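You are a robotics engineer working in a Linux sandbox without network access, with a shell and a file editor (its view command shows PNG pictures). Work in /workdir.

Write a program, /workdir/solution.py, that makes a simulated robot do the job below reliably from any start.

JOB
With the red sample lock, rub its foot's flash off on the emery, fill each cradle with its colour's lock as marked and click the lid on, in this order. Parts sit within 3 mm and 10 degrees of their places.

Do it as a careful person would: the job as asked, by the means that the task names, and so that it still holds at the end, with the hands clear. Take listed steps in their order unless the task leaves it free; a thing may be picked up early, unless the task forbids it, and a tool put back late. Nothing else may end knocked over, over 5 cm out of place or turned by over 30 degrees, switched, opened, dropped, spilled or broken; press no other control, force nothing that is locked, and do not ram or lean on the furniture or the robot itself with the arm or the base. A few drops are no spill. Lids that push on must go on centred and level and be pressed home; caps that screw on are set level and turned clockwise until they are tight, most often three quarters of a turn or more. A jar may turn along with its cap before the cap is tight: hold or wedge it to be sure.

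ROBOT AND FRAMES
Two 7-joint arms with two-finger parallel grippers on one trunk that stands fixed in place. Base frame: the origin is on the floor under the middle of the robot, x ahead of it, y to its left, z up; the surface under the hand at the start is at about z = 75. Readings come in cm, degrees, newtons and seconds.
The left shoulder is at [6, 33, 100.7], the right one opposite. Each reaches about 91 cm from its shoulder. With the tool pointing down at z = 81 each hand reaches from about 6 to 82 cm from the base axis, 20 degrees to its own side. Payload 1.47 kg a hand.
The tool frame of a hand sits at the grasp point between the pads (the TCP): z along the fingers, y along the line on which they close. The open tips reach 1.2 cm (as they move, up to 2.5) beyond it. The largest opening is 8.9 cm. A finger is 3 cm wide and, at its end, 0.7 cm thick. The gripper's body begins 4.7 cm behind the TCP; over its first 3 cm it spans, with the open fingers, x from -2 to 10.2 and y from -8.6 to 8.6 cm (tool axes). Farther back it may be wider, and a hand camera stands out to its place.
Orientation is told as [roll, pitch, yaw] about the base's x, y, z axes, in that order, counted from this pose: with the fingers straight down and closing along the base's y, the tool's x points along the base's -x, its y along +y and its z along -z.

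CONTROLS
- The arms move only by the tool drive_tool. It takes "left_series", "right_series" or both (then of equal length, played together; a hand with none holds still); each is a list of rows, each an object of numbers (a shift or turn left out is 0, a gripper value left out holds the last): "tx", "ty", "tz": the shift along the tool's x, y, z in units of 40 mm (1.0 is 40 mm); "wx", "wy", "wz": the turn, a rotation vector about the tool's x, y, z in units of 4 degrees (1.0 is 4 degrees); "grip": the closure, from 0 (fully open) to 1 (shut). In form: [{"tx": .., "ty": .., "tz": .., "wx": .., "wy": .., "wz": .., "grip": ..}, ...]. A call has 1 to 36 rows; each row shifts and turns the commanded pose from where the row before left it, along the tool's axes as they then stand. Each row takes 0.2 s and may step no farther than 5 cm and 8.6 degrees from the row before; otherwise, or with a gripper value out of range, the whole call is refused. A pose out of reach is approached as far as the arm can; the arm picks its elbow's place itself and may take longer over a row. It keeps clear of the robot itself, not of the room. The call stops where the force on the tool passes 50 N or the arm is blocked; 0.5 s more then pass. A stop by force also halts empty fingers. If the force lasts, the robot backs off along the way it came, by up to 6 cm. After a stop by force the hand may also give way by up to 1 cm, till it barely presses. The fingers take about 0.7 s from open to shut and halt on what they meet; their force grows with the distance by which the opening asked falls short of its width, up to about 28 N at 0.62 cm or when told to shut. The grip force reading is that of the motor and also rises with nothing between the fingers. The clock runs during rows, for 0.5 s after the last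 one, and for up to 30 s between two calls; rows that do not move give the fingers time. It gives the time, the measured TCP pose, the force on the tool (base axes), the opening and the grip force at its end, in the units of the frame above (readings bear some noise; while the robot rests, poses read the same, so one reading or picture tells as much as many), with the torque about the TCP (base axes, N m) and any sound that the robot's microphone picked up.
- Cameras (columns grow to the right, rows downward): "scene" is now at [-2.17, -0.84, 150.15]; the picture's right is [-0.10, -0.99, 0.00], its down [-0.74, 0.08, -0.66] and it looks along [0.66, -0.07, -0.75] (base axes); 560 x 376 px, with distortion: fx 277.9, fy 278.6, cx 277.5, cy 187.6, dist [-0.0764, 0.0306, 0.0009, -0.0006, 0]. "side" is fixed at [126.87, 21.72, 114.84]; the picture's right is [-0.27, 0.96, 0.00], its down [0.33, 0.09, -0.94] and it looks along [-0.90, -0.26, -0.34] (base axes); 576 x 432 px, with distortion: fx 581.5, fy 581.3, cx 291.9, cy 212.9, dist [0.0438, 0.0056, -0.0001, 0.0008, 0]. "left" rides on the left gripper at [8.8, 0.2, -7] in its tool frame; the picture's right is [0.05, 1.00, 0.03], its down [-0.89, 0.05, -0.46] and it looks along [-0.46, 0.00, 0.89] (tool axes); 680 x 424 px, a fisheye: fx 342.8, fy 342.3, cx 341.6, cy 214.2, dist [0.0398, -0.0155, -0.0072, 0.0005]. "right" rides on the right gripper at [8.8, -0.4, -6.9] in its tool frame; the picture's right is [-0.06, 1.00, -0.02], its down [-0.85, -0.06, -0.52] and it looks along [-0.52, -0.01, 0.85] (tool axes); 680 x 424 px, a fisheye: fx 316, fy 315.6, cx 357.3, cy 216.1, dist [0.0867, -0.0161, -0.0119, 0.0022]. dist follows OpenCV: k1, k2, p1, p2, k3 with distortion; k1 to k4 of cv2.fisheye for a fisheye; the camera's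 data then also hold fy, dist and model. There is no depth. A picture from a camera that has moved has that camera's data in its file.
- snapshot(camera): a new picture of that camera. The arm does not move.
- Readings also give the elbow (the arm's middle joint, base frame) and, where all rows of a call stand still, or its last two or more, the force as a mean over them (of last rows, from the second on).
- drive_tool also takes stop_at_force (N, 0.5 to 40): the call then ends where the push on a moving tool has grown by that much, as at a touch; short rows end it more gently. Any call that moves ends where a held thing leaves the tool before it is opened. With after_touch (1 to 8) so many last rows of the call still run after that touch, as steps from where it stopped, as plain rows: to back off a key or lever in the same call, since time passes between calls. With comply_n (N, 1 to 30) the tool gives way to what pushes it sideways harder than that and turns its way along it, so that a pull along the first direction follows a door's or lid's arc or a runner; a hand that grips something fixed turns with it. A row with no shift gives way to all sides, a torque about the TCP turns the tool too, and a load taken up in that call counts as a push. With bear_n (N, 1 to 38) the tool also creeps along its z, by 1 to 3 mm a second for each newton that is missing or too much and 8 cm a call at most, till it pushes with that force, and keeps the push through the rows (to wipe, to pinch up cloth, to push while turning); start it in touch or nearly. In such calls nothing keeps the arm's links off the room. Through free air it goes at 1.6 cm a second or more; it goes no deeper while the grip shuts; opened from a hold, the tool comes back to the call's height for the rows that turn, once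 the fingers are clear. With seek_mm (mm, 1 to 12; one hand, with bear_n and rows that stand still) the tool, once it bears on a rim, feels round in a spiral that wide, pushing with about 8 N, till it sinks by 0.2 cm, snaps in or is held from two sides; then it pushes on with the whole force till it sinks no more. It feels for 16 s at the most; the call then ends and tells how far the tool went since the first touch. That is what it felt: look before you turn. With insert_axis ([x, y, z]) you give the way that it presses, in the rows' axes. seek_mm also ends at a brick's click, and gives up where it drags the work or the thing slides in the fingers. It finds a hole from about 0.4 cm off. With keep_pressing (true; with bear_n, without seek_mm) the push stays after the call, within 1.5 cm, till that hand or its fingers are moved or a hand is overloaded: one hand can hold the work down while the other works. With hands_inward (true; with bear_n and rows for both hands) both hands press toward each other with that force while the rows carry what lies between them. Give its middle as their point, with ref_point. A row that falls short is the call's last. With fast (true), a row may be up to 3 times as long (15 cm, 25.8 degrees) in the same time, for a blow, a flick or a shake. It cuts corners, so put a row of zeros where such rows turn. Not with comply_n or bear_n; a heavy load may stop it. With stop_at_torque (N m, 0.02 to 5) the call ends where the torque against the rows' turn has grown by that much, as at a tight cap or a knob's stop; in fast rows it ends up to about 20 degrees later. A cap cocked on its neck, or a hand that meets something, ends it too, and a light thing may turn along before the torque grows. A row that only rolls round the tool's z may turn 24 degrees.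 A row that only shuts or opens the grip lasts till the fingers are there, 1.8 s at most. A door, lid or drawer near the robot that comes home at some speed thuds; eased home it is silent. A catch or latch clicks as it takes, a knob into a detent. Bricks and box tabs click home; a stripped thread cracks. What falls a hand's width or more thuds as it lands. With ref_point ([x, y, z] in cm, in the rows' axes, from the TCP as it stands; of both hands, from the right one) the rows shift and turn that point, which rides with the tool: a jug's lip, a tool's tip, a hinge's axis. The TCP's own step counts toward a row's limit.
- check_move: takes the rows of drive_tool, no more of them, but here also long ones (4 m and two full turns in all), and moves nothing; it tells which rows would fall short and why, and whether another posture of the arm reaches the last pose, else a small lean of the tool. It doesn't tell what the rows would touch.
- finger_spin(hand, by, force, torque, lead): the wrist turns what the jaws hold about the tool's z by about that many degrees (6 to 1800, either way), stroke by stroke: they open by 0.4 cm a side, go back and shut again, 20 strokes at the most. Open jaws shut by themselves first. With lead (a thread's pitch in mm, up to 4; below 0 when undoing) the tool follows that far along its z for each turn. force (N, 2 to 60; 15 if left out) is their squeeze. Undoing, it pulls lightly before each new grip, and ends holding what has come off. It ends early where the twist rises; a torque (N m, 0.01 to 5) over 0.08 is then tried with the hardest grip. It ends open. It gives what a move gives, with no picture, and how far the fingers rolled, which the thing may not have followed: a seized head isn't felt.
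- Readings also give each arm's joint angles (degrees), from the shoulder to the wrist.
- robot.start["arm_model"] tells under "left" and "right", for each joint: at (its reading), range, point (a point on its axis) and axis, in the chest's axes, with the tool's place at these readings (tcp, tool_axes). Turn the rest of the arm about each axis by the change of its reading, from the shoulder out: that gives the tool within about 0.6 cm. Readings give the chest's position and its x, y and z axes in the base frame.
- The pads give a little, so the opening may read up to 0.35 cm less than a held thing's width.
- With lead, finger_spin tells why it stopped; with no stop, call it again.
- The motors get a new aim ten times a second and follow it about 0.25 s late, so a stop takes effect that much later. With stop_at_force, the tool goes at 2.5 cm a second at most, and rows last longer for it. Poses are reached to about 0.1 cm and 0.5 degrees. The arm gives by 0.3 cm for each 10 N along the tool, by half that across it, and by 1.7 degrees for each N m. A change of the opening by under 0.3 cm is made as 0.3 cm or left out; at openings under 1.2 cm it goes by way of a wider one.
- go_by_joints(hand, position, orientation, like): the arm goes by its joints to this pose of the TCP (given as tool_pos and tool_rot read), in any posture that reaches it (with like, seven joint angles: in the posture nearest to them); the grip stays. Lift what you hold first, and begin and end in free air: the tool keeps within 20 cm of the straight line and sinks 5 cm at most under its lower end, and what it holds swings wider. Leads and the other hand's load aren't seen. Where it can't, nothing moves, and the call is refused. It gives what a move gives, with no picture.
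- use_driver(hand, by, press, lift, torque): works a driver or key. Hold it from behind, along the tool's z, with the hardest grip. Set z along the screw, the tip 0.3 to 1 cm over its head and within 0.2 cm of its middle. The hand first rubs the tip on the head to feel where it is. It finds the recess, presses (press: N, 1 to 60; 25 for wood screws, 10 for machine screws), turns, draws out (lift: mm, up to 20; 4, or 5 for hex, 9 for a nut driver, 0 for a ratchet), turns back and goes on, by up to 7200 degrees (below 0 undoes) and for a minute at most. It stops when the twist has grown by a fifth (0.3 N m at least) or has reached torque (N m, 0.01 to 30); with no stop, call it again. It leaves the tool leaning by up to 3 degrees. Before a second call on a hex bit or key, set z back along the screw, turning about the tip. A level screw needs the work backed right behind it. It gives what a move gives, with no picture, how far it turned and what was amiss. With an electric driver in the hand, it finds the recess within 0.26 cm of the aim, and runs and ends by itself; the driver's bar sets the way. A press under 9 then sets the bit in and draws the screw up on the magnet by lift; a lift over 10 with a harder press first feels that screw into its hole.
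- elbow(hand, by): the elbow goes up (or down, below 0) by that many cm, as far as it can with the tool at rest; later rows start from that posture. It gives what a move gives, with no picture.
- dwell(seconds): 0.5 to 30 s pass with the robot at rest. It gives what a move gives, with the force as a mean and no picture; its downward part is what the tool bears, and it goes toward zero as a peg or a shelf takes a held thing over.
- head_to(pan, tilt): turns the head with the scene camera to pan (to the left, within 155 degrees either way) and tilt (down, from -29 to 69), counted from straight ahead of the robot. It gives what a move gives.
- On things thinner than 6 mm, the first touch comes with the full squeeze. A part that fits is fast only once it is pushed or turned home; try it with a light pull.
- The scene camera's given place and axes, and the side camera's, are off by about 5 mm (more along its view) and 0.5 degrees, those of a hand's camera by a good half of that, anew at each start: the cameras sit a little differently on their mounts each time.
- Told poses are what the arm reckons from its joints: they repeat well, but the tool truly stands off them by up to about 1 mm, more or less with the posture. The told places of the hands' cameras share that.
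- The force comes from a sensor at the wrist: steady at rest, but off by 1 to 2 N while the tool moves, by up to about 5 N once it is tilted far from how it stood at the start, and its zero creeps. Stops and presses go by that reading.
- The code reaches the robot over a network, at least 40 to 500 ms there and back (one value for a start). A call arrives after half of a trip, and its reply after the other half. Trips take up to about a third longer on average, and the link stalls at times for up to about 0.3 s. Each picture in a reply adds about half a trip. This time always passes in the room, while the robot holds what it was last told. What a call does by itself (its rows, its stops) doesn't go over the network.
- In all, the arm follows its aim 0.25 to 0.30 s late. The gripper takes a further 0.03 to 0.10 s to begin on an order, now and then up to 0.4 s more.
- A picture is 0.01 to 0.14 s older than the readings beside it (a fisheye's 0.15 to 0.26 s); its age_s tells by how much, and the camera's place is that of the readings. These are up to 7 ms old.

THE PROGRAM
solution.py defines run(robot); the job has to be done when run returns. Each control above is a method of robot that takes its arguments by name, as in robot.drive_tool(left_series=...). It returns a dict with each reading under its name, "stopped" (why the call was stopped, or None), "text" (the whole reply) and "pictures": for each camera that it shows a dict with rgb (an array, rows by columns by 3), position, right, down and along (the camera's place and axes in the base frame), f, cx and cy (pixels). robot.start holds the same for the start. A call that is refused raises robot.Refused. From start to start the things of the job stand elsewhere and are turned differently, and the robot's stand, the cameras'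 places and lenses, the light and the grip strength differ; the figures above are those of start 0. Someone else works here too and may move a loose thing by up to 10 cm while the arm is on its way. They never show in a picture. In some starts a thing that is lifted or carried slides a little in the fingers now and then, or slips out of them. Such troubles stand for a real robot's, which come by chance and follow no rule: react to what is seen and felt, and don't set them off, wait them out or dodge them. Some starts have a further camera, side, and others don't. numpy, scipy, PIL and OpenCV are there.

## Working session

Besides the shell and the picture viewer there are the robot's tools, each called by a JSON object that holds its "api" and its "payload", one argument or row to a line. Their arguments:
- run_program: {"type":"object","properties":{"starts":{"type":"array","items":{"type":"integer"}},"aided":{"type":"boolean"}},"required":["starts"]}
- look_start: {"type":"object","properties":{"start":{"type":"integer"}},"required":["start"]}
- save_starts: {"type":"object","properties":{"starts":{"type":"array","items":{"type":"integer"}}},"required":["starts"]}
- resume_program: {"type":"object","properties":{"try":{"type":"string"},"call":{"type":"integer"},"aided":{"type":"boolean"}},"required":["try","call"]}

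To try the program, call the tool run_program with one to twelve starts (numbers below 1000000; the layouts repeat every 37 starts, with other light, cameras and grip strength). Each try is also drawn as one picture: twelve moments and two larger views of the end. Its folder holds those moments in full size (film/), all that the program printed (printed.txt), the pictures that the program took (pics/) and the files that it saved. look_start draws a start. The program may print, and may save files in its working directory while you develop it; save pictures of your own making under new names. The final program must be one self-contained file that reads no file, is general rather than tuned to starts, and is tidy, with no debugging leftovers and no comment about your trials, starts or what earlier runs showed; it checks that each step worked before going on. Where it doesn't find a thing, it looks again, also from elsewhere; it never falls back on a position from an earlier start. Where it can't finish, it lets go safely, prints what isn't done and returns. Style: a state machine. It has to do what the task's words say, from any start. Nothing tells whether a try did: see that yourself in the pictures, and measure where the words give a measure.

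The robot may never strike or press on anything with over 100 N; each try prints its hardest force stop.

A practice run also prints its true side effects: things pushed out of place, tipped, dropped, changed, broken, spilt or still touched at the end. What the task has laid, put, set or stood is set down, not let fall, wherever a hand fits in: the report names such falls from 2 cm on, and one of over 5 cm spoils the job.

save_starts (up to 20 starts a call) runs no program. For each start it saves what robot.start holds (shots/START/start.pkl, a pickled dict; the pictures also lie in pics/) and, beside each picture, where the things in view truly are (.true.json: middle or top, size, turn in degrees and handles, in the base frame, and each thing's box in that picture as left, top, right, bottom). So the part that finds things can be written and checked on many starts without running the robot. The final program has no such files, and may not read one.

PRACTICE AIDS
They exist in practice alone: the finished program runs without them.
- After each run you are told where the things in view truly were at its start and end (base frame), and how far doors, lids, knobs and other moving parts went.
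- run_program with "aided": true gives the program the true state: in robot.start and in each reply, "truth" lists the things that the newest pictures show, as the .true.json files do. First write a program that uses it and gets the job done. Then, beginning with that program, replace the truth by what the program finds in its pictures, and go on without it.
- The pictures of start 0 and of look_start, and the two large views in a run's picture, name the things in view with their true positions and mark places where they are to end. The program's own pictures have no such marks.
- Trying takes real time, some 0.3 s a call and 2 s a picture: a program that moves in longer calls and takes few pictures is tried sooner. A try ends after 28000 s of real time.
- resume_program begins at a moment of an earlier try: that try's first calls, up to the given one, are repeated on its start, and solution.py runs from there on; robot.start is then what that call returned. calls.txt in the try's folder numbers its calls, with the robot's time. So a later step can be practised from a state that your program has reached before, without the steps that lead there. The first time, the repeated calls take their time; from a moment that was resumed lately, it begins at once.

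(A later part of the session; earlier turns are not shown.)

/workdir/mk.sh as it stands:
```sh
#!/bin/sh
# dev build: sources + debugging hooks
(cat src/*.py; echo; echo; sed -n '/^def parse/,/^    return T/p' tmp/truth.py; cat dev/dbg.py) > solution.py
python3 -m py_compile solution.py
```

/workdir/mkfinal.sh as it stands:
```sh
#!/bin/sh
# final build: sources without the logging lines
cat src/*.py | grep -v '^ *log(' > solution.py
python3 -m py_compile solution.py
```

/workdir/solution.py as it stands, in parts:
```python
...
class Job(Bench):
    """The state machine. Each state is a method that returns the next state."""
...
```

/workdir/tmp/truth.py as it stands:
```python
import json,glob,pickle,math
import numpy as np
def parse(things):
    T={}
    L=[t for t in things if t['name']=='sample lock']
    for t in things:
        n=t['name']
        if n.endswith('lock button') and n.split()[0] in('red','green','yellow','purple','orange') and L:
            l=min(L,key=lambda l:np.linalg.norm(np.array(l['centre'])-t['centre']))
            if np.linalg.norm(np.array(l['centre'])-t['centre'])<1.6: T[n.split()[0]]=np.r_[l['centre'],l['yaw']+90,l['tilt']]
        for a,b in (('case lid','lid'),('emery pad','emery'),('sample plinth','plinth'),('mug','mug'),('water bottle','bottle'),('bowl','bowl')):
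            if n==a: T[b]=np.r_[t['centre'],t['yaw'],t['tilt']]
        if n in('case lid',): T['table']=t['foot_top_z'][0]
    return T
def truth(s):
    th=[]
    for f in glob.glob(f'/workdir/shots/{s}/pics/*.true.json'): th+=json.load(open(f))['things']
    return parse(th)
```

{"api": "run_program", "payload": {
  "starts": [210,219,220,218,193,196,221,185,186,199,207,209]
}}

```text
start 210: the program ran to its end; ended at 1017 s after 421 calls; force stops 0; side effects: none; picture: runs/057_start210/film.png
truly, at the start (base frame, cm): sample lock middle [70.3, -4.6, 76.0], turned -66.0 degrees; sample lock middle [58.3, -25.0, 76.0], turned -107.0 degrees; sample lock middle [59.0, -11.6, 76.0], turned 116.0 degrees; sample lock middle [58.6, -5.6, 76.0], turned 175.0 degrees; sample lock middle [64.6, -8.9, 76.0], turned -41.0 degrees; case lid middle [50.7, -34.9, 76.9], turned 34.0 degrees; lid middle [50.3, -64.9, 96.5], turned 65.0 degrees; mug middle [45.6, -51.5, 80.4], turned 173.0 degrees; purple lock button middle [58.5, -6.7, 76.0], slid to -0.0 (shut 0.0, open 0.4); yellow lock button middle [58.0, -12.1, 76.0], slid to -0.0 (shut 0.0, open 0.4); water bottle middle [50.3, -64.9, 86.2], turned 65.0 degrees; green lock button middle [59.4, -25.4, 76.0], slid to -0.0 (shut 0.0, open 0.4); orange lock button middle [65.4, -8.0, 76.0], slid to -0.0 (shut 0.0, open 0.4); bowl middle [60.6, -55.0, 77.7], turned 39.0 degrees; red lock button middle [71.3, -4.1, 76.0], slid to -0.0 (shut 0.0, open 0.4); cord lock button middle [71.5, -34.0, 76.0], slid to -0.0 (shut 0.0, open 0.4)
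truly, at the end (base frame, cm): sample lock middle [69.4, -18.8, 77.5], turned 36.0 degrees; sample lock middle [74.0, -15.6, 77.5], turned 36.0 degrees; sample lock middle [71.7, -17.3, 77.5], turned 36.0 degrees; sample lock middle [67.1, -20.5, 77.5], turned 36.0 degrees; sample lock middle [64.9, -22.2, 77.5], turned 36.0 degrees; case lid middle [68.8, -18.2, 77.2], turned 36.0 degrees; lid middle [50.3, -64.9, 96.5], turned 65.0 degrees; mug middle [45.6, -51.5, 80.4], turned 173.0 degrees; water bottle middle [50.3, -64.9, 86.2], turned 65.0 degrees; bowl middle [60.6, -55.0, 77.7], turned 39.0 degrees
truly, parts that move: purple lock button slides from 0 (shut) to 4 (open) mm: -0 at the start, -0 to -0 on the way, -0 at the end; yellow lock button slides from 0 (shut) to 4 (open) mm: -0 at the start, -0 to -0 on the way, -0 at the end; green lock button slides from 0 (shut) to 4 (open) mm: -0 at the start, -0 to -0 on the way, -0 at the end; orange lock button slides from 0 (shut) to 4 (open) mm: -0 at the start, -0 to -0 on the way, -0 at the end; red lock button slides from 0 (shut) to 4 (open) mm: -0 at the start, -0 to -0 on the way, -0 at the end; cord lock button slides from 0 (shut) to 4 (open) mm: -0 at the start, -0 to -0 on the way, -0 at the end

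start 219: the program ran to its end; ended at 1356 s after 546 calls; force stops 0; side effects: none; picture: runs/057_start219/film.png
truly, at the start (base frame, cm): sample lock middle [68.0, 4.2, 76.2], turned -68.0 degrees; sample lock middle [67.2, -8.1, 76.2], turned -154.0 degrees; sample lock middle [61.9, -4.2, 76.2], turned 160.0 degrees; sample lock middle [72.7, -3.2, 76.2], turned -129.0 degrees; sample lock middle [65.4, -1.7, 76.2], turned -66.0 degrees; case lid middle [57.3, -32.2, 77.0], turned -112.0 degrees; lid middle [54.6, -56.2, 96.7], turned 110.0 degrees; red lock button middle [69.1, 4.7, 76.2], slid to -0.0 (shut 0.0, open 0.4); mug middle [52.8, -46.0, 80.3], turned 164.0 degrees; yellow lock button middle [61.5, -5.3, 76.2], slid to -0.0 (shut 0.0, open 0.4); orange lock button middle [66.4, -1.2, 76.2], slid to -0.0 (shut 0.0, open 0.4); green lock button middle [67.7, -9.1, 76.2], slid to -0.0 (shut 0.0, open 0.4); sample plinth middle [71.3, -13.4, 76.6], turned -151.0 degrees; water bottle middle [54.6, -56.2, 86.3], turned 110.0 degrees
truly, at the end (base frame, cm): sample lock middle [71.9, -14.2, 77.6], turned 29.0 degrees; sample lock middle [76.6, -11.5, 77.6], turned 29.0 degrees; sample lock middle [74.3, -12.9, 77.6], turned 29.0 degrees; sample lock middle [69.4, -15.6, 77.6], turned 29.0 degrees; sample lock middle [67.0, -16.9, 77.6], turned 29.0 degrees; case lid middle [71.4, -13.4, 77.3], turned 29.0 degrees; lid middle [54.6, -56.2, 96.7], turned 110.0 degrees; water bottle middle [54.6, -56.2, 86.3], turned 110.0 degrees; mug middle [52.8, -46.0, 80.3], turned 164.0 degrees
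truly, parts that move: red lock button slides from 0 (shut) to 4 (open) mm: -0 at the start, -0 to -0 on the way, -0 at the end; yellow lock button slides from 0 (shut) to 4 (open) mm: -0 at the start, -0 to -0 on the way, -0 at the end; orange lock button slides from 0 (shut) to 4 (open) mm: -0 at the start, -0 to -0 on the way, -0 at the end; green lock button slides from 0 (shut) to 4 (open) mm: -0 at the start, -0 to -0 on the way, -0 at the end; purple lock button slides from 0 (shut) to 4 (open) mm: -0 at the start, -0 to -0 on the way, -0 at the end; cord lock button slides from 0 (shut) to 4 (open) mm: -0 at the start, -0 to -0 on the way, -0 at the end

start 220: the program ran to its end; ended at 807 s after 382 calls; force stops 0; side effects: none; picture: runs/057_start220/film.png
truly, at the start (base frame, cm): sample lock middle [69.6, 23.7, 76.4], turned -69.0 degrees; sample lock middle [58.2, 9.7, 76.4], turned -130.0 degrees; sample lock middle [50.1, 4.8, 76.4], turned -172.0 degrees; sample lock middle [66.4, 25.1, 76.4], turned -172.0 degrees; sample lock middle [59.8, 12.4, 76.4], turned -10.0 degrees; case lid middle [60.9, -7.5, 77.3], turned -66.0 degrees; yellow lock button middle [50.3, 3.7, 76.4], slid to -0.0 (shut 0.0, open 0.4); purple lock button middle [66.5, 24.0, 76.4], slid to -0.0 (shut 0.0, open 0.4); orange lock button middle [60.0, 13.5, 76.4], slid to -0.0 (shut 0.0, open 0.4); mug middle [44.8, -29.7, 80.5], turned -171.0 degrees; green lock button middle [59.1, 8.9, 76.4], slid to -0.0 (shut 0.0, open 0.4); red lock button middle [70.6, 24.1, 76.4], slid to -0.0 (shut 0.0, open 0.4); sample plinth middle [66.5, 11.0, 76.9], turned -79.0 degrees; lid middle [58.5, -38.1, 96.9], turned 70.0 degrees; bowl middle [62.2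, -25.5, 78.2], turned 31.0 degrees; emery pad middle [78.3, 25.4, 76.6], turned -144.0 degrees
truly, at the end (base frame, cm): sample lock middle [67.4, 11.2, 77.9], turned 101.0 degrees; sample lock middle [66.4, 16.7, 77.9], turned 101.0 degrees; sample lock middle [66.9, 14.0, 77.9], turned 101.0 degrees; sample lock middle [67.9, 8.4, 77.9], turned 101.0 degrees; sample lock middle [68.6, 5.7, 77.9], turned 101.0 degrees; case lid middle [66.5, 11.0, 77.6], turned 101.0 degrees; lid middle [58.5, -38.1, 96.9], turned 70.0 degrees; mug middle [44.8, -29.7, 80.5], turned -171.0 degrees; water bottle middle [58.5, -38.1, 86.6], turned 70.0 degrees
truly, parts that move: yellow lock button slides from 0 (shut) to 4 (open) mm: -0 at the start, -0 to -0 on the way, -0 at the end; purple lock button slides from 0 (shut) to 4 (open) mm: -0 at the start, -0 to -0 on the way, -0 at the end; orange lock button slides from 0 (shut) to 4 (open) mm: -0 at the start, -0 to -0 on the way, -0 at the end; green lock button slides from 0 (shut) to 4 (open) mm: -0 at the start, -0 to -0 on the way, -0 at the end; red lock button slides from 0 (shut) to 4 (open) mm: -0 at the start, -0 to -0 on the way, -0 at the end; cord lock button slides from 0 (shut) to 4 (open) mm: -0 at the start, -0 to -0 on the way, -0 at the end

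start 218: the program ran to its end; ended at 900 s after 424 calls; force stops 0; side effects: none; picture: runs/057_start218/film.png
truly, at the start (base frame, cm): sample lock middle [68.3, 7.8, 75.5], turned -48.0 degrees; sample lock middle [56.3, -3.3, 75.5], turned -92.0 degrees; sample lock middle [54.8, -12.8, 75.5], turned 130.0 degrees; sample lock middle [57.3, 2.4, 75.5], turned -141.0 degrees; sample lock middle [62.7, -2.9, 75.5], turned -64.0 degrees; case lid middle [51.2, -28.5, 76.3], turned -97.0 degrees; mug middle [43.8, -42.7, 79.6], turned -177.0 degrees; green lock button middle [57.4, -3.3, 75.5], slid to -0.0 (shut 0.0, open 0.4); lid middle [52.3, -56.3, 96.0], turned 56.0 degrees; purple lock button middle [58.0, 1.5, 75.5], slid to -0.0 (shut 0.0, open 0.4); sample plinth middle [67.3, -8.9, 75.9], turned -167.0 degrees; orange lock button middle [63.7, -2.4, 75.5], slid to -0.0 (shut 0.0, open 0.4); bowl middle [61.7, -44.7, 77.3], turned 30.0 degrees; cord lock button middle [71.6, -23.5, 75.5], slid to -0.0 (shut 0.0, open 0.4); cord lock middle [72.8, -23.7, 75.5], turned -7.0 degrees; water bottle middle [52.3, -56.3, 85.6], turned 56.0 degrees
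truly, at the end (base frame, cm): sample lock middle [67.5, -9.9, 76.9], turned 13.0 degrees; sample lock middle [73.0, -8.7, 76.9], turned 12.0 degrees; sample lock middle [70.3, -9.3, 76.9], turned 12.0 degrees; sample lock middle [64.8, -10.6, 76.9], turned 12.0 degrees; sample lock middle [62.0, -11.2, 76.9], turned 12.0 degrees; case lid middle [67.2, -9.0, 76.6], turned 12.0 degrees; lid middle [52.3, -56.3, 96.0], turned 56.0 degrees; mug middle [43.8, -42.7, 79.6], turned -177.0 degrees; water bottle middle [52.3, -56.3, 85.6], turned 56.0 degrees; bowl middle [61.7, -44.7, 77.3], turned 30.0 degrees
truly, parts that move: green lock button slides from 0 (shut) to 4 (open) mm: -0 at the start, -0 to -0 on the way, -0 at the end; purple lock button slides from 0 (shut) to 4 (open) mm: -0 at the start, -0 to -0 on the way, -0 at the end; orange lock button slides from 0 (shut) to 4 (open) mm: -0 at the start, -0 to -0 on the way, -0 at the end; cord lock button slides from 0 (shut) to 4 (open) mm: -0 at the start, -0 to -0 on the way, -0 at the end; red lock button slides from 0 (shut) to 4 (open) mm: -0 at the start, -0 to -0 on the way, -0 at the end; yellow lock button slides from 0 (shut) to 4 (open) mm: -0 at the start, -0 to -0 on the way, -0 at the end

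start 193: the program ran to its end; ended at 1144 s after 560 calls; force stops 0; side effects: none; picture: runs/057_start193/film.png
truly, at the start (base frame, cm): sample lock middle [69.8, 6.6, 76.5], turned -78.0 degrees; sample lock middle [67.5, -8.4, 76.5], turned -118.0 degrees; sample lock middle [57.8, -7.9, 76.5], turned 142.0 degrees; sample lock middle [73.4, 4.4, 76.5], turned -169.0 degrees; sample lock middle [67.3, 1.7, 76.5], turned -40.0 degrees; case lid middle [51.5, -20.3, 77.3], turned 152.0 degrees; yellow lock button middle [57.1, -8.8, 76.5], slid to -0.0 (shut 0.0, open 0.4); mug middle [53.0, -47.2, 81.1], turned -162.0 degrees; orange lock button middle [68.0, 2.6, 76.5], slid to -0.0 (shut 0.0, open 0.4); red lock button middle [70.9, 6.8, 76.5], slid to -0.0 (shut 0.0, open 0.4); lid middle [58.9, -58.8, 97.0], turned 74.0 degrees; green lock button middle [68.5, -8.9, 76.5], slid to -0.0 (shut 0.0, open 0.4); purple lock button middle [73.6, 3.3, 76.5], slid to -0.0 (shut 0.0, open 0.4)
truly, at the end (base frame, cm): sample lock middle [75.1, -12.2, 78.0], turned 65.0 degrees; sample lock middle [77.5, -7.1, 78.0], turned 66.0 degrees; sample lock middle [76.3, -9.7, 77.9], turned 66.0 degrees; sample lock middle [73.9, -14.8, 78.0], turned 66.0 degrees; sample lock middle [72.8, -17.1, 78.0], turned 66.0 degrees; case lid middle [74.3, -11.7, 77.7], turned -114.0 degrees; lid middle [58.9, -58.8, 97.0], turned 74.0 degrees; mug middle [53.0, -47.2, 81.1], turned -162.0 degrees; water bottle middle [58.9, -58.8, 86.6], turned 74.0 degrees
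truly, parts that move: yellow lock button slides from 0 (shut) to 4 (open) mm: -0 at the start, -0 to -0 on the way, -0 at the end; orange lock button slides from 0 (shut) to 4 (open) mm: -0 at the start, -0 to -0 on the way, -0 at the end; red lock button slides from 0 (shut) to 4 (open) mm: -0 at the start, -0 to -0 on the way, -0 at the end; green lock button slides from 0 (shut) to 4 (open) mm: -0 at the start, -0 to -0 on the way, -0 at the end; purple lock button slides from 0 (shut) to 4 (open) mm: -0 at the start, -0 to -0 on the way, -0 at the end; cord lock button slides from 0 (shut) to 4 (open) mm: -0 at the start, -0 to -0 on the way, -0 at the end

start 196: the program ran to its end; ended at 1124 s after 496 calls; force stops 0; side effects: none; picture: runs/057_start196/film.png
truly, at the start (base frame, cm): sample lock middle [71.9, 24.0, 74.6], turned -58.0 degrees; sample lock middle [65.8, 9.9, 74.6], turned -88.0 degrees; sample lock middle [59.6, 1.8, 74.6], turned 155.0 degrees; sample lock middle [73.2, 18.6, 74.6], turned -121.0 degrees; sample lock middle [68.9, 13.5, 74.6], turned -27.0 degrees; case lid middle [55.5, -10.8, 75.4], turned -30.0 degrees; yellow lock button middle [59.1, 0.7, 74.6], slid to -0.0 (shut 0.0, open 0.4); mug middle [57.0, -34.4, 78.7], turned -145.0 degrees; lid middle [64.2, -42.4, 95.0], turned 99.0 degrees; water bottle middle [64.2, -42.4, 84.7], turned 99.0 degrees; green lock button middle [66.9, 9.9, 74.6], slid to -0.0 (shut 0.0, open 0.4); orange lock button middle [69.4, 14.5, 74.6], slid to -0.0 (shut 0.0, open 0.4); sample plinth middle [73.4, 4.4, 75.0], turned -123.0 degrees; bowl middle [73.0, -32.0, 76.2], turned 39.0 degrees; red lock button middle [72.9, 24.6, 74.6], slid to -0.0 (shut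 0.0, open 0.4); purple lock button middle [74.1, 18.0, 74.6], slid to -0.0 (shut 0.0, open 0.4)
truly, at the end (base frame, cm): sample lock middle [74.2, 3.9, 76.0], turned 57.0 degrees; sample lock middle [77.2, 8.3, 76.0], turned 57.0 degrees; sample lock middle [75.8, 6.1, 76.0], turned 57.0 degrees; sample lock middle [72.7, 1.3, 76.0], turned 57.0 degrees; sample lock middle [71.1, -1.0, 76.0], turned 57.0 degrees; case lid middle [73.5, 4.3, 75.7], turned 57.0 degrees; lid middle [64.2, -42.4, 95.0], turned 99.0 degrees; mug middle [57.0, -34.4, 78.7], turned -145.0 degrees; water bottle middle [64.2, -42.4, 84.7], turned 99.0 degrees
truly, parts that move: yellow lock button slides from 0 (shut) to 4 (open) mm: -0 at the start, -0 to -0 on the way, -0 at the end; green lock button slides from 0 (shut) to 4 (open) mm: -0 at the start, -0 to -0 on the way, -0 at the end; orange lock button slides from 0 (shut) to 4 (open) mm: -0 at the start, -0 to -0 on the way, -0 at the end; red lock button slides from 0 (shut) to 4 (open) mm: -0 at the start, -0 to -0 on the way, -0 at the end; purple lock button slides from 0 (shut) to 4 (open) mm: -0 at the start, -0 to -0 on the way, -0 at the end; cord lock button slides from 0 (shut) to 4 (open) mm: -0 at the start, -0 to -0 on the way, -0 at the end

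start 221: the program ran to its end; ended at 902 s after 479 calls; force stops 0; side effects: none; picture: runs/057_start221/film.png
truly, at the start (base frame, cm): sample lock middle [65.3, 14.5, 74.6], turned -41.0 degrees; sample lock middle [63.8, -9.7, 74.6], turned -103.0 degrees; sample lock middle [59.3, -14.4, 74.6], turned 156.0 degrees; sample lock middle [59.9, 6.8, 74.6], turned -177.0 degrees; sample lock middle [70.3, 9.2, 74.6], turned -37.0 degrees; case lid middle [48.8, -7.0, 75.4], turned -139.0 degrees; mug middle [54.6, -36.1, 78.8], turned -152.0 degrees; red lock button middle [66.0, 15.4, 74.6], slid to -0.0 (shut 0.0, open 0.4); lid middle [62.7, -46.1, 95.0], turned 65.0 degrees; purple lock button middle [59.9, 5.7, 74.6], slid to -0.0 (shut 0.0, open 0.4); green lock button middle [64.9, -10.0, 74.6], slid to -0.0 (shut 0.0, open 0.4); orange lock button middle [71.0, 10.1, 74.6], slid to -0.0 (shut 0.0, open 0.4); water bottle middle [62.7, -46.1, 84.7], turned 65.0 degrees; bowl middle [71.2, -36.2, 76.1], turned 45.0 degrees; sample plinth middle [74.2, 0.5, 75.0], turned -124.0 degrees
truly, at the end (base frame, cm): sample lock middle [74.7, -0.2, 76.0], turned 56.0 degrees; sample lock middle [78.0, 4.6, 76.0], turned 56.0 degrees; sample lock middle [76.4, 2.3, 76.0], turned 57.0 degrees; sample lock middle [73.3, -2.5, 76.0], turned 55.0 degrees; sample lock middle [71.7, -4.8, 76.0], turned 55.0 degrees; case lid middle [74.1, 0.4, 75.7], turned -124.0 degrees; lid middle [62.7, -46.1, 95.0], turned 65.0 degrees; mug middle [54.6, -36.1, 78.8], turned -152.0 degrees; water bottle middle [62.7, -46.1, 84.7], turned 65.0 degrees
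truly, parts that move: red lock button slides from 0 (shut) to 4 (open) mm: -0 at the start, -0 to -0 on the way, -0 at the end; purple lock button slides from 0 (shut) to 4 (open) mm: -0 at the start, -0 to -0 on the way, -0 at the end; green lock button slides from 0 (shut) to 4 (open) mm: -0 at the start, -0 to -0 on the way, -0 at the end; orange lock button slides from 0 (shut) to 4 (open) mm: -0 at the start, -0 to -0 on the way, -0 at the end; cord lock button slides from 0 (shut) to 4 (open) mm: -0 at the start, -0 to -0 on the way, -0 at the end; yellow lock button slides from 0 (shut) to 4 (open) mm: -0 at the start, -0 to -0 on the way, -0 at the end

start 185: the program ran to its end; ended at 1082 s after 543 calls; force stops 0; side effects: none; picture: runs/057_start185/film.png
truly, at the start (base frame, cm): sample lock middle [72.7, 15.4, 75.5], turned -62.0 degrees; sample lock middle [63.9, -7.4, 75.5], turned -120.0 degrees; sample lock middle [67.3, 3.6, 75.5], turned -180.0 degrees; sample lock middle [70.9, 7.5, 75.5], turned -125.0 degrees; sample lock middle [61.3, 1.8, 75.5], turned -38.0 degrees; case lid middle [53.4, -16.0, 76.3], turned -88.0 degrees; mug middle [55.4, -37.9, 79.7], turned -157.0 degrees; green lock button middle [64.9, -8.0, 75.5], slid to -0.0 (shut 0.0, open 0.4); lid middle [64.7, -48.6, 96.0], turned 83.0 degrees; orange lock button middle [62.0, 2.7, 75.5], slid to -0.0 (shut 0.0, open 0.4); yellow lock button middle [67.3, 2.4, 75.5], slid to -0.0 (shut 0.0, open 0.4); water bottle middle [64.7, -48.6, 85.6], turned 83.0 degrees; bowl middle [71.8, -38.8, 77.1], turned 60.0 degrees; red lock button middle [73.7, 15.9, 75.5], slid to -0.0 (shut 0.0, open 0.4)
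truly, at the end (base frame, cm): sample lock middle [76.8, -3.2, 76.9], turned 55.0 degrees; sample lock middle [80.0, 1.3, 76.9], turned 55.0 degrees; sample lock middle [78.4, -1.0, 76.9], turned 55.0 degrees; sample lock middle [75.0, -5.6, 76.9], turned 55.0 degrees; sample lock middle [73.5, -7.9, 76.9], turned 55.0 degrees; case lid middle [76.0, -2.8, 76.6], turned 55.0 degrees; lid middle [64.7, -48.6, 96.0], turned 83.0 degrees; mug middle [55.4, -37.9, 79.7], turned -157.0 degrees; water bottle middle [64.7, -48.6, 85.6], turned 83.0 degrees
truly, parts that move: green lock button slides from 0 (shut) to 4 (open) mm: -0 at the start, -0 to -0 on the way, -0 at the end; orange lock button slides from 0 (shut) to 4 (open) mm: -0 at the start, -0 to -0 on the way, -0 at the end; yellow lock button slides from 0 (shut) to 4 (open) mm: -0 at the start, -0 to -0 on the way, -0 at the end; red lock button slides from 0 (shut) to 4 (open) mm: -0 at the start, -0 to -0 on the way, -0 at the end; purple lock button slides from 0 (shut) to 4 (open) mm: -0 at the start, -0 to -0 on the way, -0 at the end; cord lock button slides from 0 (shut) to 4 (open) mm: -0 at the start, -0 to -0 on the way, -0 at the end

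start 186: the program ran to its end; ended at 923 s after 425 calls; force stops 0; side effects: none; picture: runs/057_start186/film.png
truly, at the start (base frame, cm): sample lock middle [42.9, 54.8, 74.8], turned -38.0 degrees; sample lock middle [41.2, 43.3, 74.8], turned -103.0 degrees; sample lock middle [38.6, 25.3, 74.8], turned -125.0 degrees; sample lock middle [42.9, 38.2, 74.8], turned -122.0 degrees; sample lock middle [43.0, 28.0, 74.8], turned -26.0 degrees; case lid middle [38.3, 14.0, 75.6], turned -57.0 degrees; green lock button middle [42.4, 43.1, 74.8], slid to -0.0 (shut 0.0, open 0.4); red lock button middle [43.6, 55.7, 74.8], slid to -0.0 (shut 0.0, open 0.4); purple lock button middle [43.9, 37.6, 74.8], slid to -0.0 (shut 0.0, open 0.4); sample plinth middle [49.9, 39.5, 75.2], turned -81.0 degrees; emery pad middle [52.0, 57.2, 74.9], turned -91.0 degrees; springless cord lock middle [61.2, 46.4, 74.8], turned 64.0 degrees; orange lock button middle [43.5, 29.0, 74.8], slid to -0.0 (shut 0.0, open 0.4); cord lock button middle [61.7, 47.4, 74.8], slid to -0.0 (shut 0.0, open 0.4); cord lock button middle [63.0, 42.8, 74.8], slid to -0.0 (shut 0.0, open 0.4); blocked cord lock middle [63.7, 41.9, 74.8], turned -138.0 degrees
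truly, at the end (base frame, cm): sample lock middle [51.0, 39.6, 76.2], turned 99.0 degrees; sample lock middle [50.0, 45.2, 76.2], turned 99.0 degrees; sample lock middle [50.5, 42.4, 76.2], turned 99.0 degrees; sample lock middle [51.4, 36.9, 76.2], turned 99.0 degrees; sample lock middle [51.8, 34.2, 76.2], turned 101.0 degrees; case lid middle [50.0, 39.5, 75.9], turned 99.0 degrees; green lock button middle [48.9, 45.0, 76.2], slid to -0.0 (shut 0.0, open 0.4); yellow lock button middle [49.4, 42.2, 76.2], slid to -0.0 (shut 0.0, open 0.4); red lock button middle [49.8, 39.4, 76.2], slid to -0.0 (shut 0.0, open 0.4); purple lock button middle [50.3, 36.7, 76.2], slid to -0.0 (shut 0.0, open 0.4); sample plinth middle [50.0, 39.5, 75.2], turned -81.0 degrees; orange lock button middle [50.7, 33.9, 76.2], slid to -0.0 (shut 0.0, open 0.4); emery pad middle [52.0, 57.2, 74.9], turned -91.0 degrees; springless cord lock middle [61.2, 46.4, 74.8], turned 64.0 degrees
truly, parts that move: green lock button slides from 0 (shut) to 4 (open) mm: -0 at the start, -0 to -0 on the way, -0 at the end; red lock button slides from 0 (shut) to 4 (open) mm: -0 at the start, -0 to -0 on the way, -0 at the end; purple lock button slides from 0 (shut) to 4 (open) mm: -0 at the start, -0 to -0 on the way, -0 at the end; orange lock button slides from 0 (shut) to 4 (open) mm: -0 at the start, -0 to -0 on the way, -0 at the end; cord lock button slides from 0 (shut) to 4 (open) mm: -0 at the start, -0 to -0 on the way, -0 at the end; yellow lock button slides from 0 (shut) to 4 (open) mm: -0 at the start, -0 to -0 on the way, -0 at the end

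start 199: the program ran to its end; ended at 494 s after 200 calls; force stops 0; side effects: none; picture: runs/057_start199/film.png
truly, at the start (base frame, cm): sample lock middle [70.2, 6.5, 76.4], turned -53.0 degrees; sample lock middle [64.8, -4.7, 76.4], turned -122.0 degrees; sample lock middle [56.8, -10.9, 76.4], turned 117.0 degrees; sample lock middle [68.1, 0.7, 76.4], turned -168.0 degrees; sample lock middle [60.0, -7.0, 76.4], turned -40.0 degrees; case lid middle [53.2, -33.4, 77.2], turned 72.0 degrees; yellow lock button middle [55.8, -11.5, 76.4], slid to -0.0 (shut 0.0, open 0.4); orange lock button middle [60.8, -6.1, 76.4], slid to -0.0 (shut 0.0, open 0.4); purple lock button middle [68.3, -0.4, 76.4], slid to -0.0 (shut 0.0, open 0.4); red lock button middle [71.1, 7.2, 76.4], slid to -0.0 (shut 0.0, open 0.4); green lock button middle [65.7, -5.4, 76.4], slid to -0.0 (shut 0.0, open 0.4); sample plinth middle [70.2, -13.4, 76.8], turned -146.0 degrees; mug middle [48.6, -54.3, 80.4], turned -149.0 degrees; cord lock button middle [74.0, -28.8, 76.4], slid to -0.0 (shut 0.0, open 0.4); lid middle [56.6, -60.6, 96.8], turned 64.0 degrees; bowl middle [64.6, -48.3, 78.2], turned 88.0 degrees
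truly, at the end (base frame, cm): sample lock middle [70.2, 6.5, 76.4], turned -53.0 degrees; sample lock middle [64.8, -4.7, 76.4], turned -122.0 degrees; sample lock middle [56.8, -10.9, 76.4], turned 117.0 degrees; sample lock middle [68.1, 0.7, 76.4], turned -168.0 degrees; sample lock middle [60.0, -7.0, 76.4], turned -40.0 degrees; case lid middle [54.4, -29.7, 77.2], turned 71.0 degrees; lid middle [56.6, -60.6, 96.8], turned 64.0 degrees; mug middle [48.6, -54.3, 80.4], turned -149.0 degrees; water bottle middle [56.6, -60.6, 86.5], turned 64.0 degrees; bowl middle [64.6, -48.3, 78.2], turned 88.0 degrees
truly, parts that move: yellow lock button slides from 0 (shut) to 4 (open) mm: -0 at the start, -0 to -0 on the way, -0 at the end; orange lock button slides from 0 (shut) to 4 (open) mm: -0 at the start, -0 to -0 on the way, -0 at the end; purple lock button slides from 0 (shut) to 4 (open) mm: -0 at the start, -0 to -0 on the way, -0 at the end; red lock button slides from 0 (shut) to 4 (open) mm: -0 at the start, -0 to -0 on the way, -0 at the end; green lock button slides from 0 (shut) to 4 (open) mm: -0 at the start, -0 to -0 on the way, -0 at the end; cord lock button slides from 0 (shut) to 4 (open) mm: -0 at the start, -0 to -0 on the way, -0 at the end
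rub: the red is no longer where it was
recover: the lid is not to be seen
rub: the red is no longer where it was
rub: the red is no longer where it was
rub: the red is no longer where it was
rub: the red is no longer where it was
Not done: rubbing the red lock's flash off, filling the red cradle, filling the orange cradle, filling the yellow cradle, filling the green cradle, filling the purple cradle, clicking the lid on

start 207: the program ran to its end; ended at 945 s after 421 calls; force stops 0; side effects: none; picture: runs/057_start207/film.png
truly, at the start (base frame, cm): sample lock middle [42.4, 38.5, 75.5], turned -15.0 degrees; sample lock middle [42.8, 31.0, 75.5], turned -43.0 degrees; sample lock middle [44.7, 17.4, 75.5], turned 178.0 degrees; sample lock middle [39.2, 33.6, 75.5], turned -104.0 degrees; sample lock middle [50.3, 43.1, 75.5], turned -16.0 degrees; case lid middle [53.5, 13.4, 76.4], turned -68.0 degrees; yellow lock button middle [44.6, 16.2, 75.5], slid to -0.0 (shut 0.0, open 0.4); red lock button middle [42.6, 39.6, 75.5], slid to -0.0 (shut 0.0, open 0.4); orange lock button middle [50.6, 44.2, 75.5], slid to -0.0 (shut 0.0, open 0.4); mug middle [65.4, -4.0, 79.7], turned -79.0 degrees; green lock button middle [43.5, 31.9, 75.5], slid to -0.0 (shut 0.0, open 0.4); purple lock button middle [40.3, 33.3, 75.5], slid to -0.0 (shut 0.0, open 0.4); lid middle [75.1, -10.5, 96.0], turned 79.0 degrees; emery pad middle [61.6, 47.9, 75.7], turned -78.0 degrees; sample plinth middle [56.0, 33.3, 76.0], turned -146.0 degrees
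truly, at the end (base frame, cm): sample lock middle [56.6, 32.6, 77.0], turned 34.0 degrees; sample lock middle [61.2, 35.7, 77.0], turned 34.0 degrees; sample lock middle [58.9, 34.2, 77.0], turned 34.0 degrees; sample lock middle [54.4, 31.0, 77.0], turned 34.0 degrees; sample lock middle [52.0, 29.5, 77.0], turned 34.0 degrees; case lid middle [56.1, 33.4, 76.7], turned 34.0 degrees; orange lock button middle [51.3, 30.4, 77.0], slid to -0.0 (shut 0.0, open 0.4); purple lock button middle [53.7, 31.9, 77.0], slid to -0.0 (shut 0.0, open 0.4); red lock button middle [56.0, 33.5, 77.0], slid to -0.0 (shut 0.0, open 0.4); yellow lock button middle [58.3, 35.2, 77.0], slid to -0.0 (shut 0.0, open 0.4); sample plinth middle [56.1, 33.4, 76.0], turned -146.0 degrees; green lock button middle [60.6, 36.7, 77.0], slid to -0.0 (shut 0.0, open 0.4); emery pad middle [61.6, 48.0, 75.7], turned -78.0 degrees
truly, parts that move: yellow lock button slides from 0 (shut) to 4 (open) mm: -0 at the start, -0 to -0 on the way, -0 at the end; red lock button slides from 0 (shut) to 4 (open) mm: -0 at the start, -0 to -0 on the way, -0 at the end; orange lock button slides from 0 (shut) to 4 (open) mm: -0 at the start, -0 to -0 on the way, -0 at the end; green lock button slides from 0 (shut) to 4 (open) mm: -0 at the start, -0 to -0 on the way, -0 at the end; purple lock button slides from 0 (shut) to 4 (open) mm: -0 at the start, -0 to -0 on the way, -0 at the end; cord lock button slides from 0 (shut) to 4 (open) mm: -0 at the start, -0 to -0 on the way, -0 at the end

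start 209: the program ran to its end; ended at 977 s after 500 calls; force stops 0; side effects: none; picture: runs/057_start209/film.png
truly, at the start (base frame, cm): sample lock middle [70.1, -0.8, 76.1], turned -83.0 degrees; sample lock middle [55.5, -10.6, 76.1], turned -137.0 degrees; sample lock middle [55.1, -5.5, 76.1], turned 140.0 degrees; sample lock middle [62.8, -8.7, 76.1], turned -138.0 degrees; sample lock middle [59.7, -6.7, 76.1], turned -47.0 degrees; case lid middle [53.1, -28.1, 77.0], turned 33.0 degrees; green lock button middle [56.2, -11.4, 76.1], slid to -0.0 (shut 0.0, open 0.4); yellow lock button middle [54.3, -6.4, 76.1], slid to -0.0 (shut 0.0, open 0.4); orange lock button middle [60.5, -5.9, 76.1], slid to -0.0 (shut 0.0, open 0.4); purple lock button middle [63.5, -9.5, 76.1], slid to -0.0 (shut 0.0, open 0.4); sample plinth middle [67.6, -14.3, 76.6], turned -150.0 degrees; red lock button middle [71.3, -0.6, 76.1], slid to -0.0 (shut 0.0, open 0.4); bowl middle [60.2, -45.5, 77.8], turned 31.0 degrees; lid middle [58.5, -58.6, 96.6], turned 20.0 degrees; cord lock button middle [71.3, -30.0, 76.1], slid to -0.0 (shut 0.0, open 0.4); mug middle [43.8, -55.2, 80.7], turned -144.0 degrees
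truly, at the end (base frame, cm): sample lock middle [68.1, -15.1, 77.6], turned 30.0 degrees; sample lock middle [73.1, -12.3, 77.6], turned 31.0 degrees; sample lock middle [70.7, -13.6, 77.6], turned 30.0 degrees; sample lock middle [65.8, -16.6, 77.6], turned 29.0 degrees; sample lock middle [63.4, -17.9, 77.6], turned 32.0 degrees; case lid middle [67.7, -14.3, 77.3], turned 30.0 degrees; mug middle [43.8, -55.2, 80.7], turned -144.0 degrees; lid middle [58.5, -58.6, 96.6], turned 20.0 degrees; water bottle middle [58.5, -58.6, 86.3], turned 20.0 degrees; bowl middle [60.2, -45.5, 77.8], turned 31.0 degrees
truly, parts that move: green lock button slides from 0 (shut) to 4 (open) mm: -0 at the start, -0 to -0 on the way, -0 at the end; yellow lock button slides from 0 (shut) to 4 (open) mm: -0 at the start, -0 to -0 on the way, -0 at the end; orange lock button slides from 0 (shut) to 4 (open) mm: -0 at the start, -0 to -0 on the way, -0 at the end; purple lock button slides from 0 (shut) to 4 (open) mm: -0 at the start, -0 to -0 on the way, -0 at the end; red lock button slides from 0 (shut) to 4 (open) mm: -0 at the start, -0 to -0 on the way, -0 at the end; cord lock button slides from 0 (shut) to 4 (open) mm: -0 at the start, -0 to -0 on the way, -0 at the end
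```

```bash
cd /workdir && cat tmp/mc.txt | tail -1; cat > tmp/pl.py <<'EOF'
import sys,glob,cv2,numpy as np
from PIL import Image
d,lo,hi=sys.argv[1],int(sys.argv[2]),int(sys.argv[3])
fs=[f for f in sorted(glob.glob(f'runs/{d}/pics/*.png')) if '/000_' not in f]
print(len(fs))
ims=[]
for f in fs[lo:hi]:
    im=cv2.resize(np.array(Image.open(f).convert('RGB')),(340,212),interpolation=cv2.INTER_AREA)
    cv2.putText(im,f.split('/')[-1][:-4],(3,14),0,.5,(255,0,0),1); ims.append(im)
while len(ims)%4: ims.append(ims[0]*0)
Image.fromarray(np.vstack([np.hstack(ims[i:i+4]) for i in range(0,len(ims),4)])).save('tmp/m.png')
EOF
python3 tmp/pl.py 057_start199 0 28
```

```text
bad 0 of 37 handover 1 stopover 15
78
```

View /workdir/tmp/m.png

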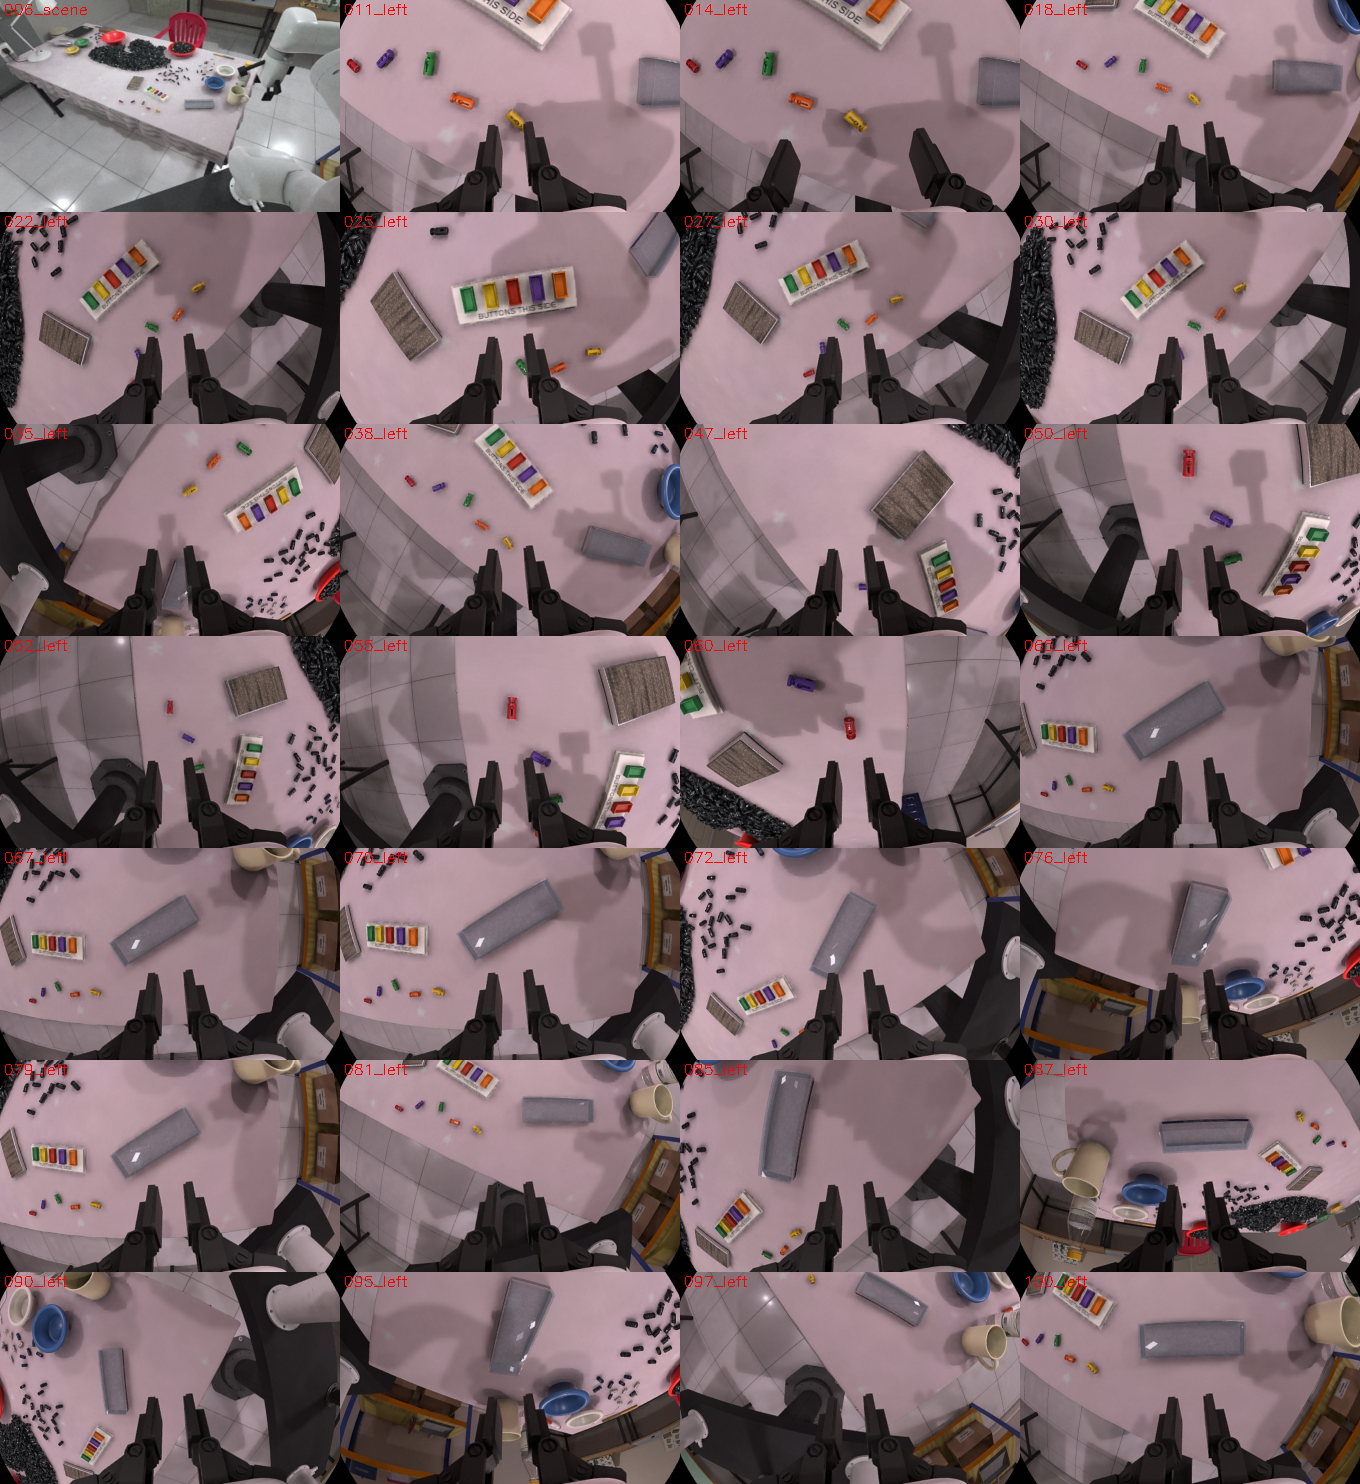

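```bash
cd /workdir && cat > dev/stop1.py <<'EOF'
def recover(self): return self.finish
def inspect(self): return self.finish
Job.recover, Job.inspect = recover, inspect
EOF
./mk.sh && cat dev/stop1.py >> solution.py; sed -n 25,50p runs/057_start199/calls.txt | tr '\n' ';'
```

```text
25 59.3 s drive_tool;26 61.1 s go_by_joints;27 61.5 s snapshot;28 67.4 s drive_tool;29 67.9 s snapshot;30 70.3 s drive_tool;31 72.7 s drive_tool;32 75.9 s drive_tool;33 77.6 s drive_tool;34 79.0 s drive_tool;35 82.9 s drive_tool;36 83.3 s snapshot;37 87.9 s drive_tool;38 88.4 s snapshot;39 91.4 s drive_tool;40 91.8 s snapshot;41 94.5 s drive_tool;42 95.0 s snapshot;43 104.9 s drive_tool;44 107.4 s drive_tool;45 109.2 s go_by_joints;46 109.7 s snapshot;47 111.3 s drive_tool;48 118.0 s drive_tool;49 118.4 s snapshot;50 121.2 s drive_tool;
```

{"api": "run_program", "payload": {
  "starts": [199],
  "aided": true
}}

```text
start 199: the program ran to its end; ended at 341 s after 126 calls; force stops 0; side effects: none; picture: runs/058_start199/film.png
truly, at the start (base frame, cm): sample lock middle [70.2, 6.5, 76.4], turned -53.0 degrees; sample lock middle [64.8, -4.7, 76.4], turned -122.0 degrees; sample lock middle [56.8, -10.9, 76.4], turned 117.0 degrees; sample lock middle [68.1, 0.7, 76.4], turned -168.0 degrees; sample lock middle [60.0, -7.0, 76.4], turned -40.0 degrees; case lid middle [53.2, -33.4, 77.2], turned 72.0 degrees; yellow lock button middle [55.8, -11.5, 76.4], slid to -0.0 (shut 0.0, open 0.4); orange lock button middle [60.8, -6.1, 76.4], slid to -0.0 (shut 0.0, open 0.4); purple lock button middle [68.3, -0.4, 76.4], slid to -0.0 (shut 0.0, open 0.4); red lock button middle [71.1, 7.2, 76.4], slid to -0.0 (shut 0.0, open 0.4); green lock button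 middle [65.7, -5.4, 76.4], slid to -0.0 (shut 0.0, open 0.4); sample plinth middle [70.2, -13.4, 76.8], turned -146.0 degrees; mug middle [48.6, -54.3, 80.4], turned -149.0 degrees; cord lock button middle [74.0, -28.8, 76.4], slid to -0.0 (shut 0.0, open 0.4); lid middle [56.6, -60.6, 96.8], turned 64.0 degrees; bowl middle [64.6, -48.3, 78.2], turned 88.0 degrees
truly, at the end (base frame, cm): sample lock middle [54.6, -20.5, 76.4], turned -90.0 degrees; sample lock middle [64.8, -4.7, 76.4], turned -122.0 degrees; sample lock middle [56.8, -10.9, 76.4], turned 117.0 degrees; sample lock middle [68.1, 0.7, 76.4], turned -168.0 degrees; sample lock middle [60.0, -7.0, 76.4], turned -40.0 degrees; case lid middle [53.2, -33.4, 77.2], turned 72.0 degrees; lid middle [56.6, -60.6, 96.8], turned 64.0 degrees; mug middle [48.6, -54.3, 80.4], turned -149.0 degrees; water bottle middle [56.6, -60.6, 86.5], turned 64.0 degrees; bowl middle [64.6, -48.3, 78.2], turned 88.0 degrees
truly, parts that move: yellow lock button slides from 0 (shut) to 4 (open) mm: -0 at the start, -0 to -0 on the way, -0 at the end; orange lock button slides from 0 (shut) to 4 (open) mm: -0 at the start, -0 to -0 on the way, -0 at the end; purple lock button slides from 0 (shut) to 4 (open) mm: -0 at the start, -0 to -0 on the way, -0 at the end; red lock button slides from 0 (shut) to 4 (open) mm: -0 at the start, -0 to -0 on the way, -0 at the end; green lock button slides from 0 (shut) to 4 (open) mm: -0 at the start, -0 to -0 on the way, -0 at the end; cord lock button slides from 0 (shut) to 4 (open) mm: -0 at the start, -0 to -0 on the way, -0 at the end
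```

```bash
cd /workdir && ./mkfinal.sh; cut -c1-140 runs/058_start199/log.txt | head -50
```

```text
#-1 centre [60.99 -11.90 75.00]
#1 calib left [0.12 0.14 -0.21 0.05 -0.05 -0.02] 0.74
#4 letters 0.03 0.01 [green yellow red purple orange]
#5 block emery [84.62 -4.18 76.06 148.00] 0.88
#5 block lid [50.12 -1.30 76.06 60.00] 0.24
#6 block lid [49.95 -1.30 76.06 60.00] 0.22
#7 block lid [52.65 -32.74 76.06 72.00] 0.33
#8 block lid [53.52 -33.02 76.06 72.00] 0.94
#8 hues [358.89 20.31 48.61 131.07 253.42] 5
#8 table 75.88 -0.18
#9 block emery [84.11 -3.29 75.88 148.00] 0.80
#9 fit emery [84.18 -4.00 75.88 148.80] 0.76
#10 lock red [70.52 6.62 75.88 36.60] 0.65 0.22
#10 route red left 7 [54.48 -20.46 75.88 0.00]
#11 second red [0.01 0.05 0.00 0.88] 0.76
#11 ground 0.03
#12 MOVED red [70.20 6.50 76.40 37.00 90.00] [54.20 -20.50 76.40 0.00 90.00]
#12 lock red [54.61 -20.52 75.88 359.59] 0.45 0.23
#12 route red right 0 None
#14 calib right [-0.19 0.05 -0.00 0.05 0.13 -0.09] 0.54
#15 second red [-0.06 0.03 0.00 0.99] 0.66
#15 ground -0.01
#16 second emery [-0.08 0.13 0.00 0.71] 0.71
#16 rubq [51.90 73.70 -49.70 64.40 -67.40 15.50 127.20] 3.49 2.20 [1.41 0.58 4.16]
#16 shift 0.01
#16 rubtouch [0.07 -0.01 -0.02]
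#16 rub -0.03 [2.90 3.80 5.20]
#16 rub -0.06 [2.30 3.70 5.30]
#16 rub -0.09 [2.30 3.80 5.10]
#16 rub -0.33 [2.70 1.80 4.00]
#16 rub -0.36 [3.40 2.90 5.20]
#16 rub -0.35 [3.00 3.00 5.10]
#16 rub -0.35 [2.70 2.50 5.60]
#16 rub -0.35 [3.10 2.60 5.40]
#16 rub -0.34 [2.70 2.90 5.70]
#16 rub -0.35 [3.10 3.10 5.90]
#16 rub -0.35 [2.00 1.90 5.40]
#16 rub -0.36 [2.70 2.90 5.80]
```

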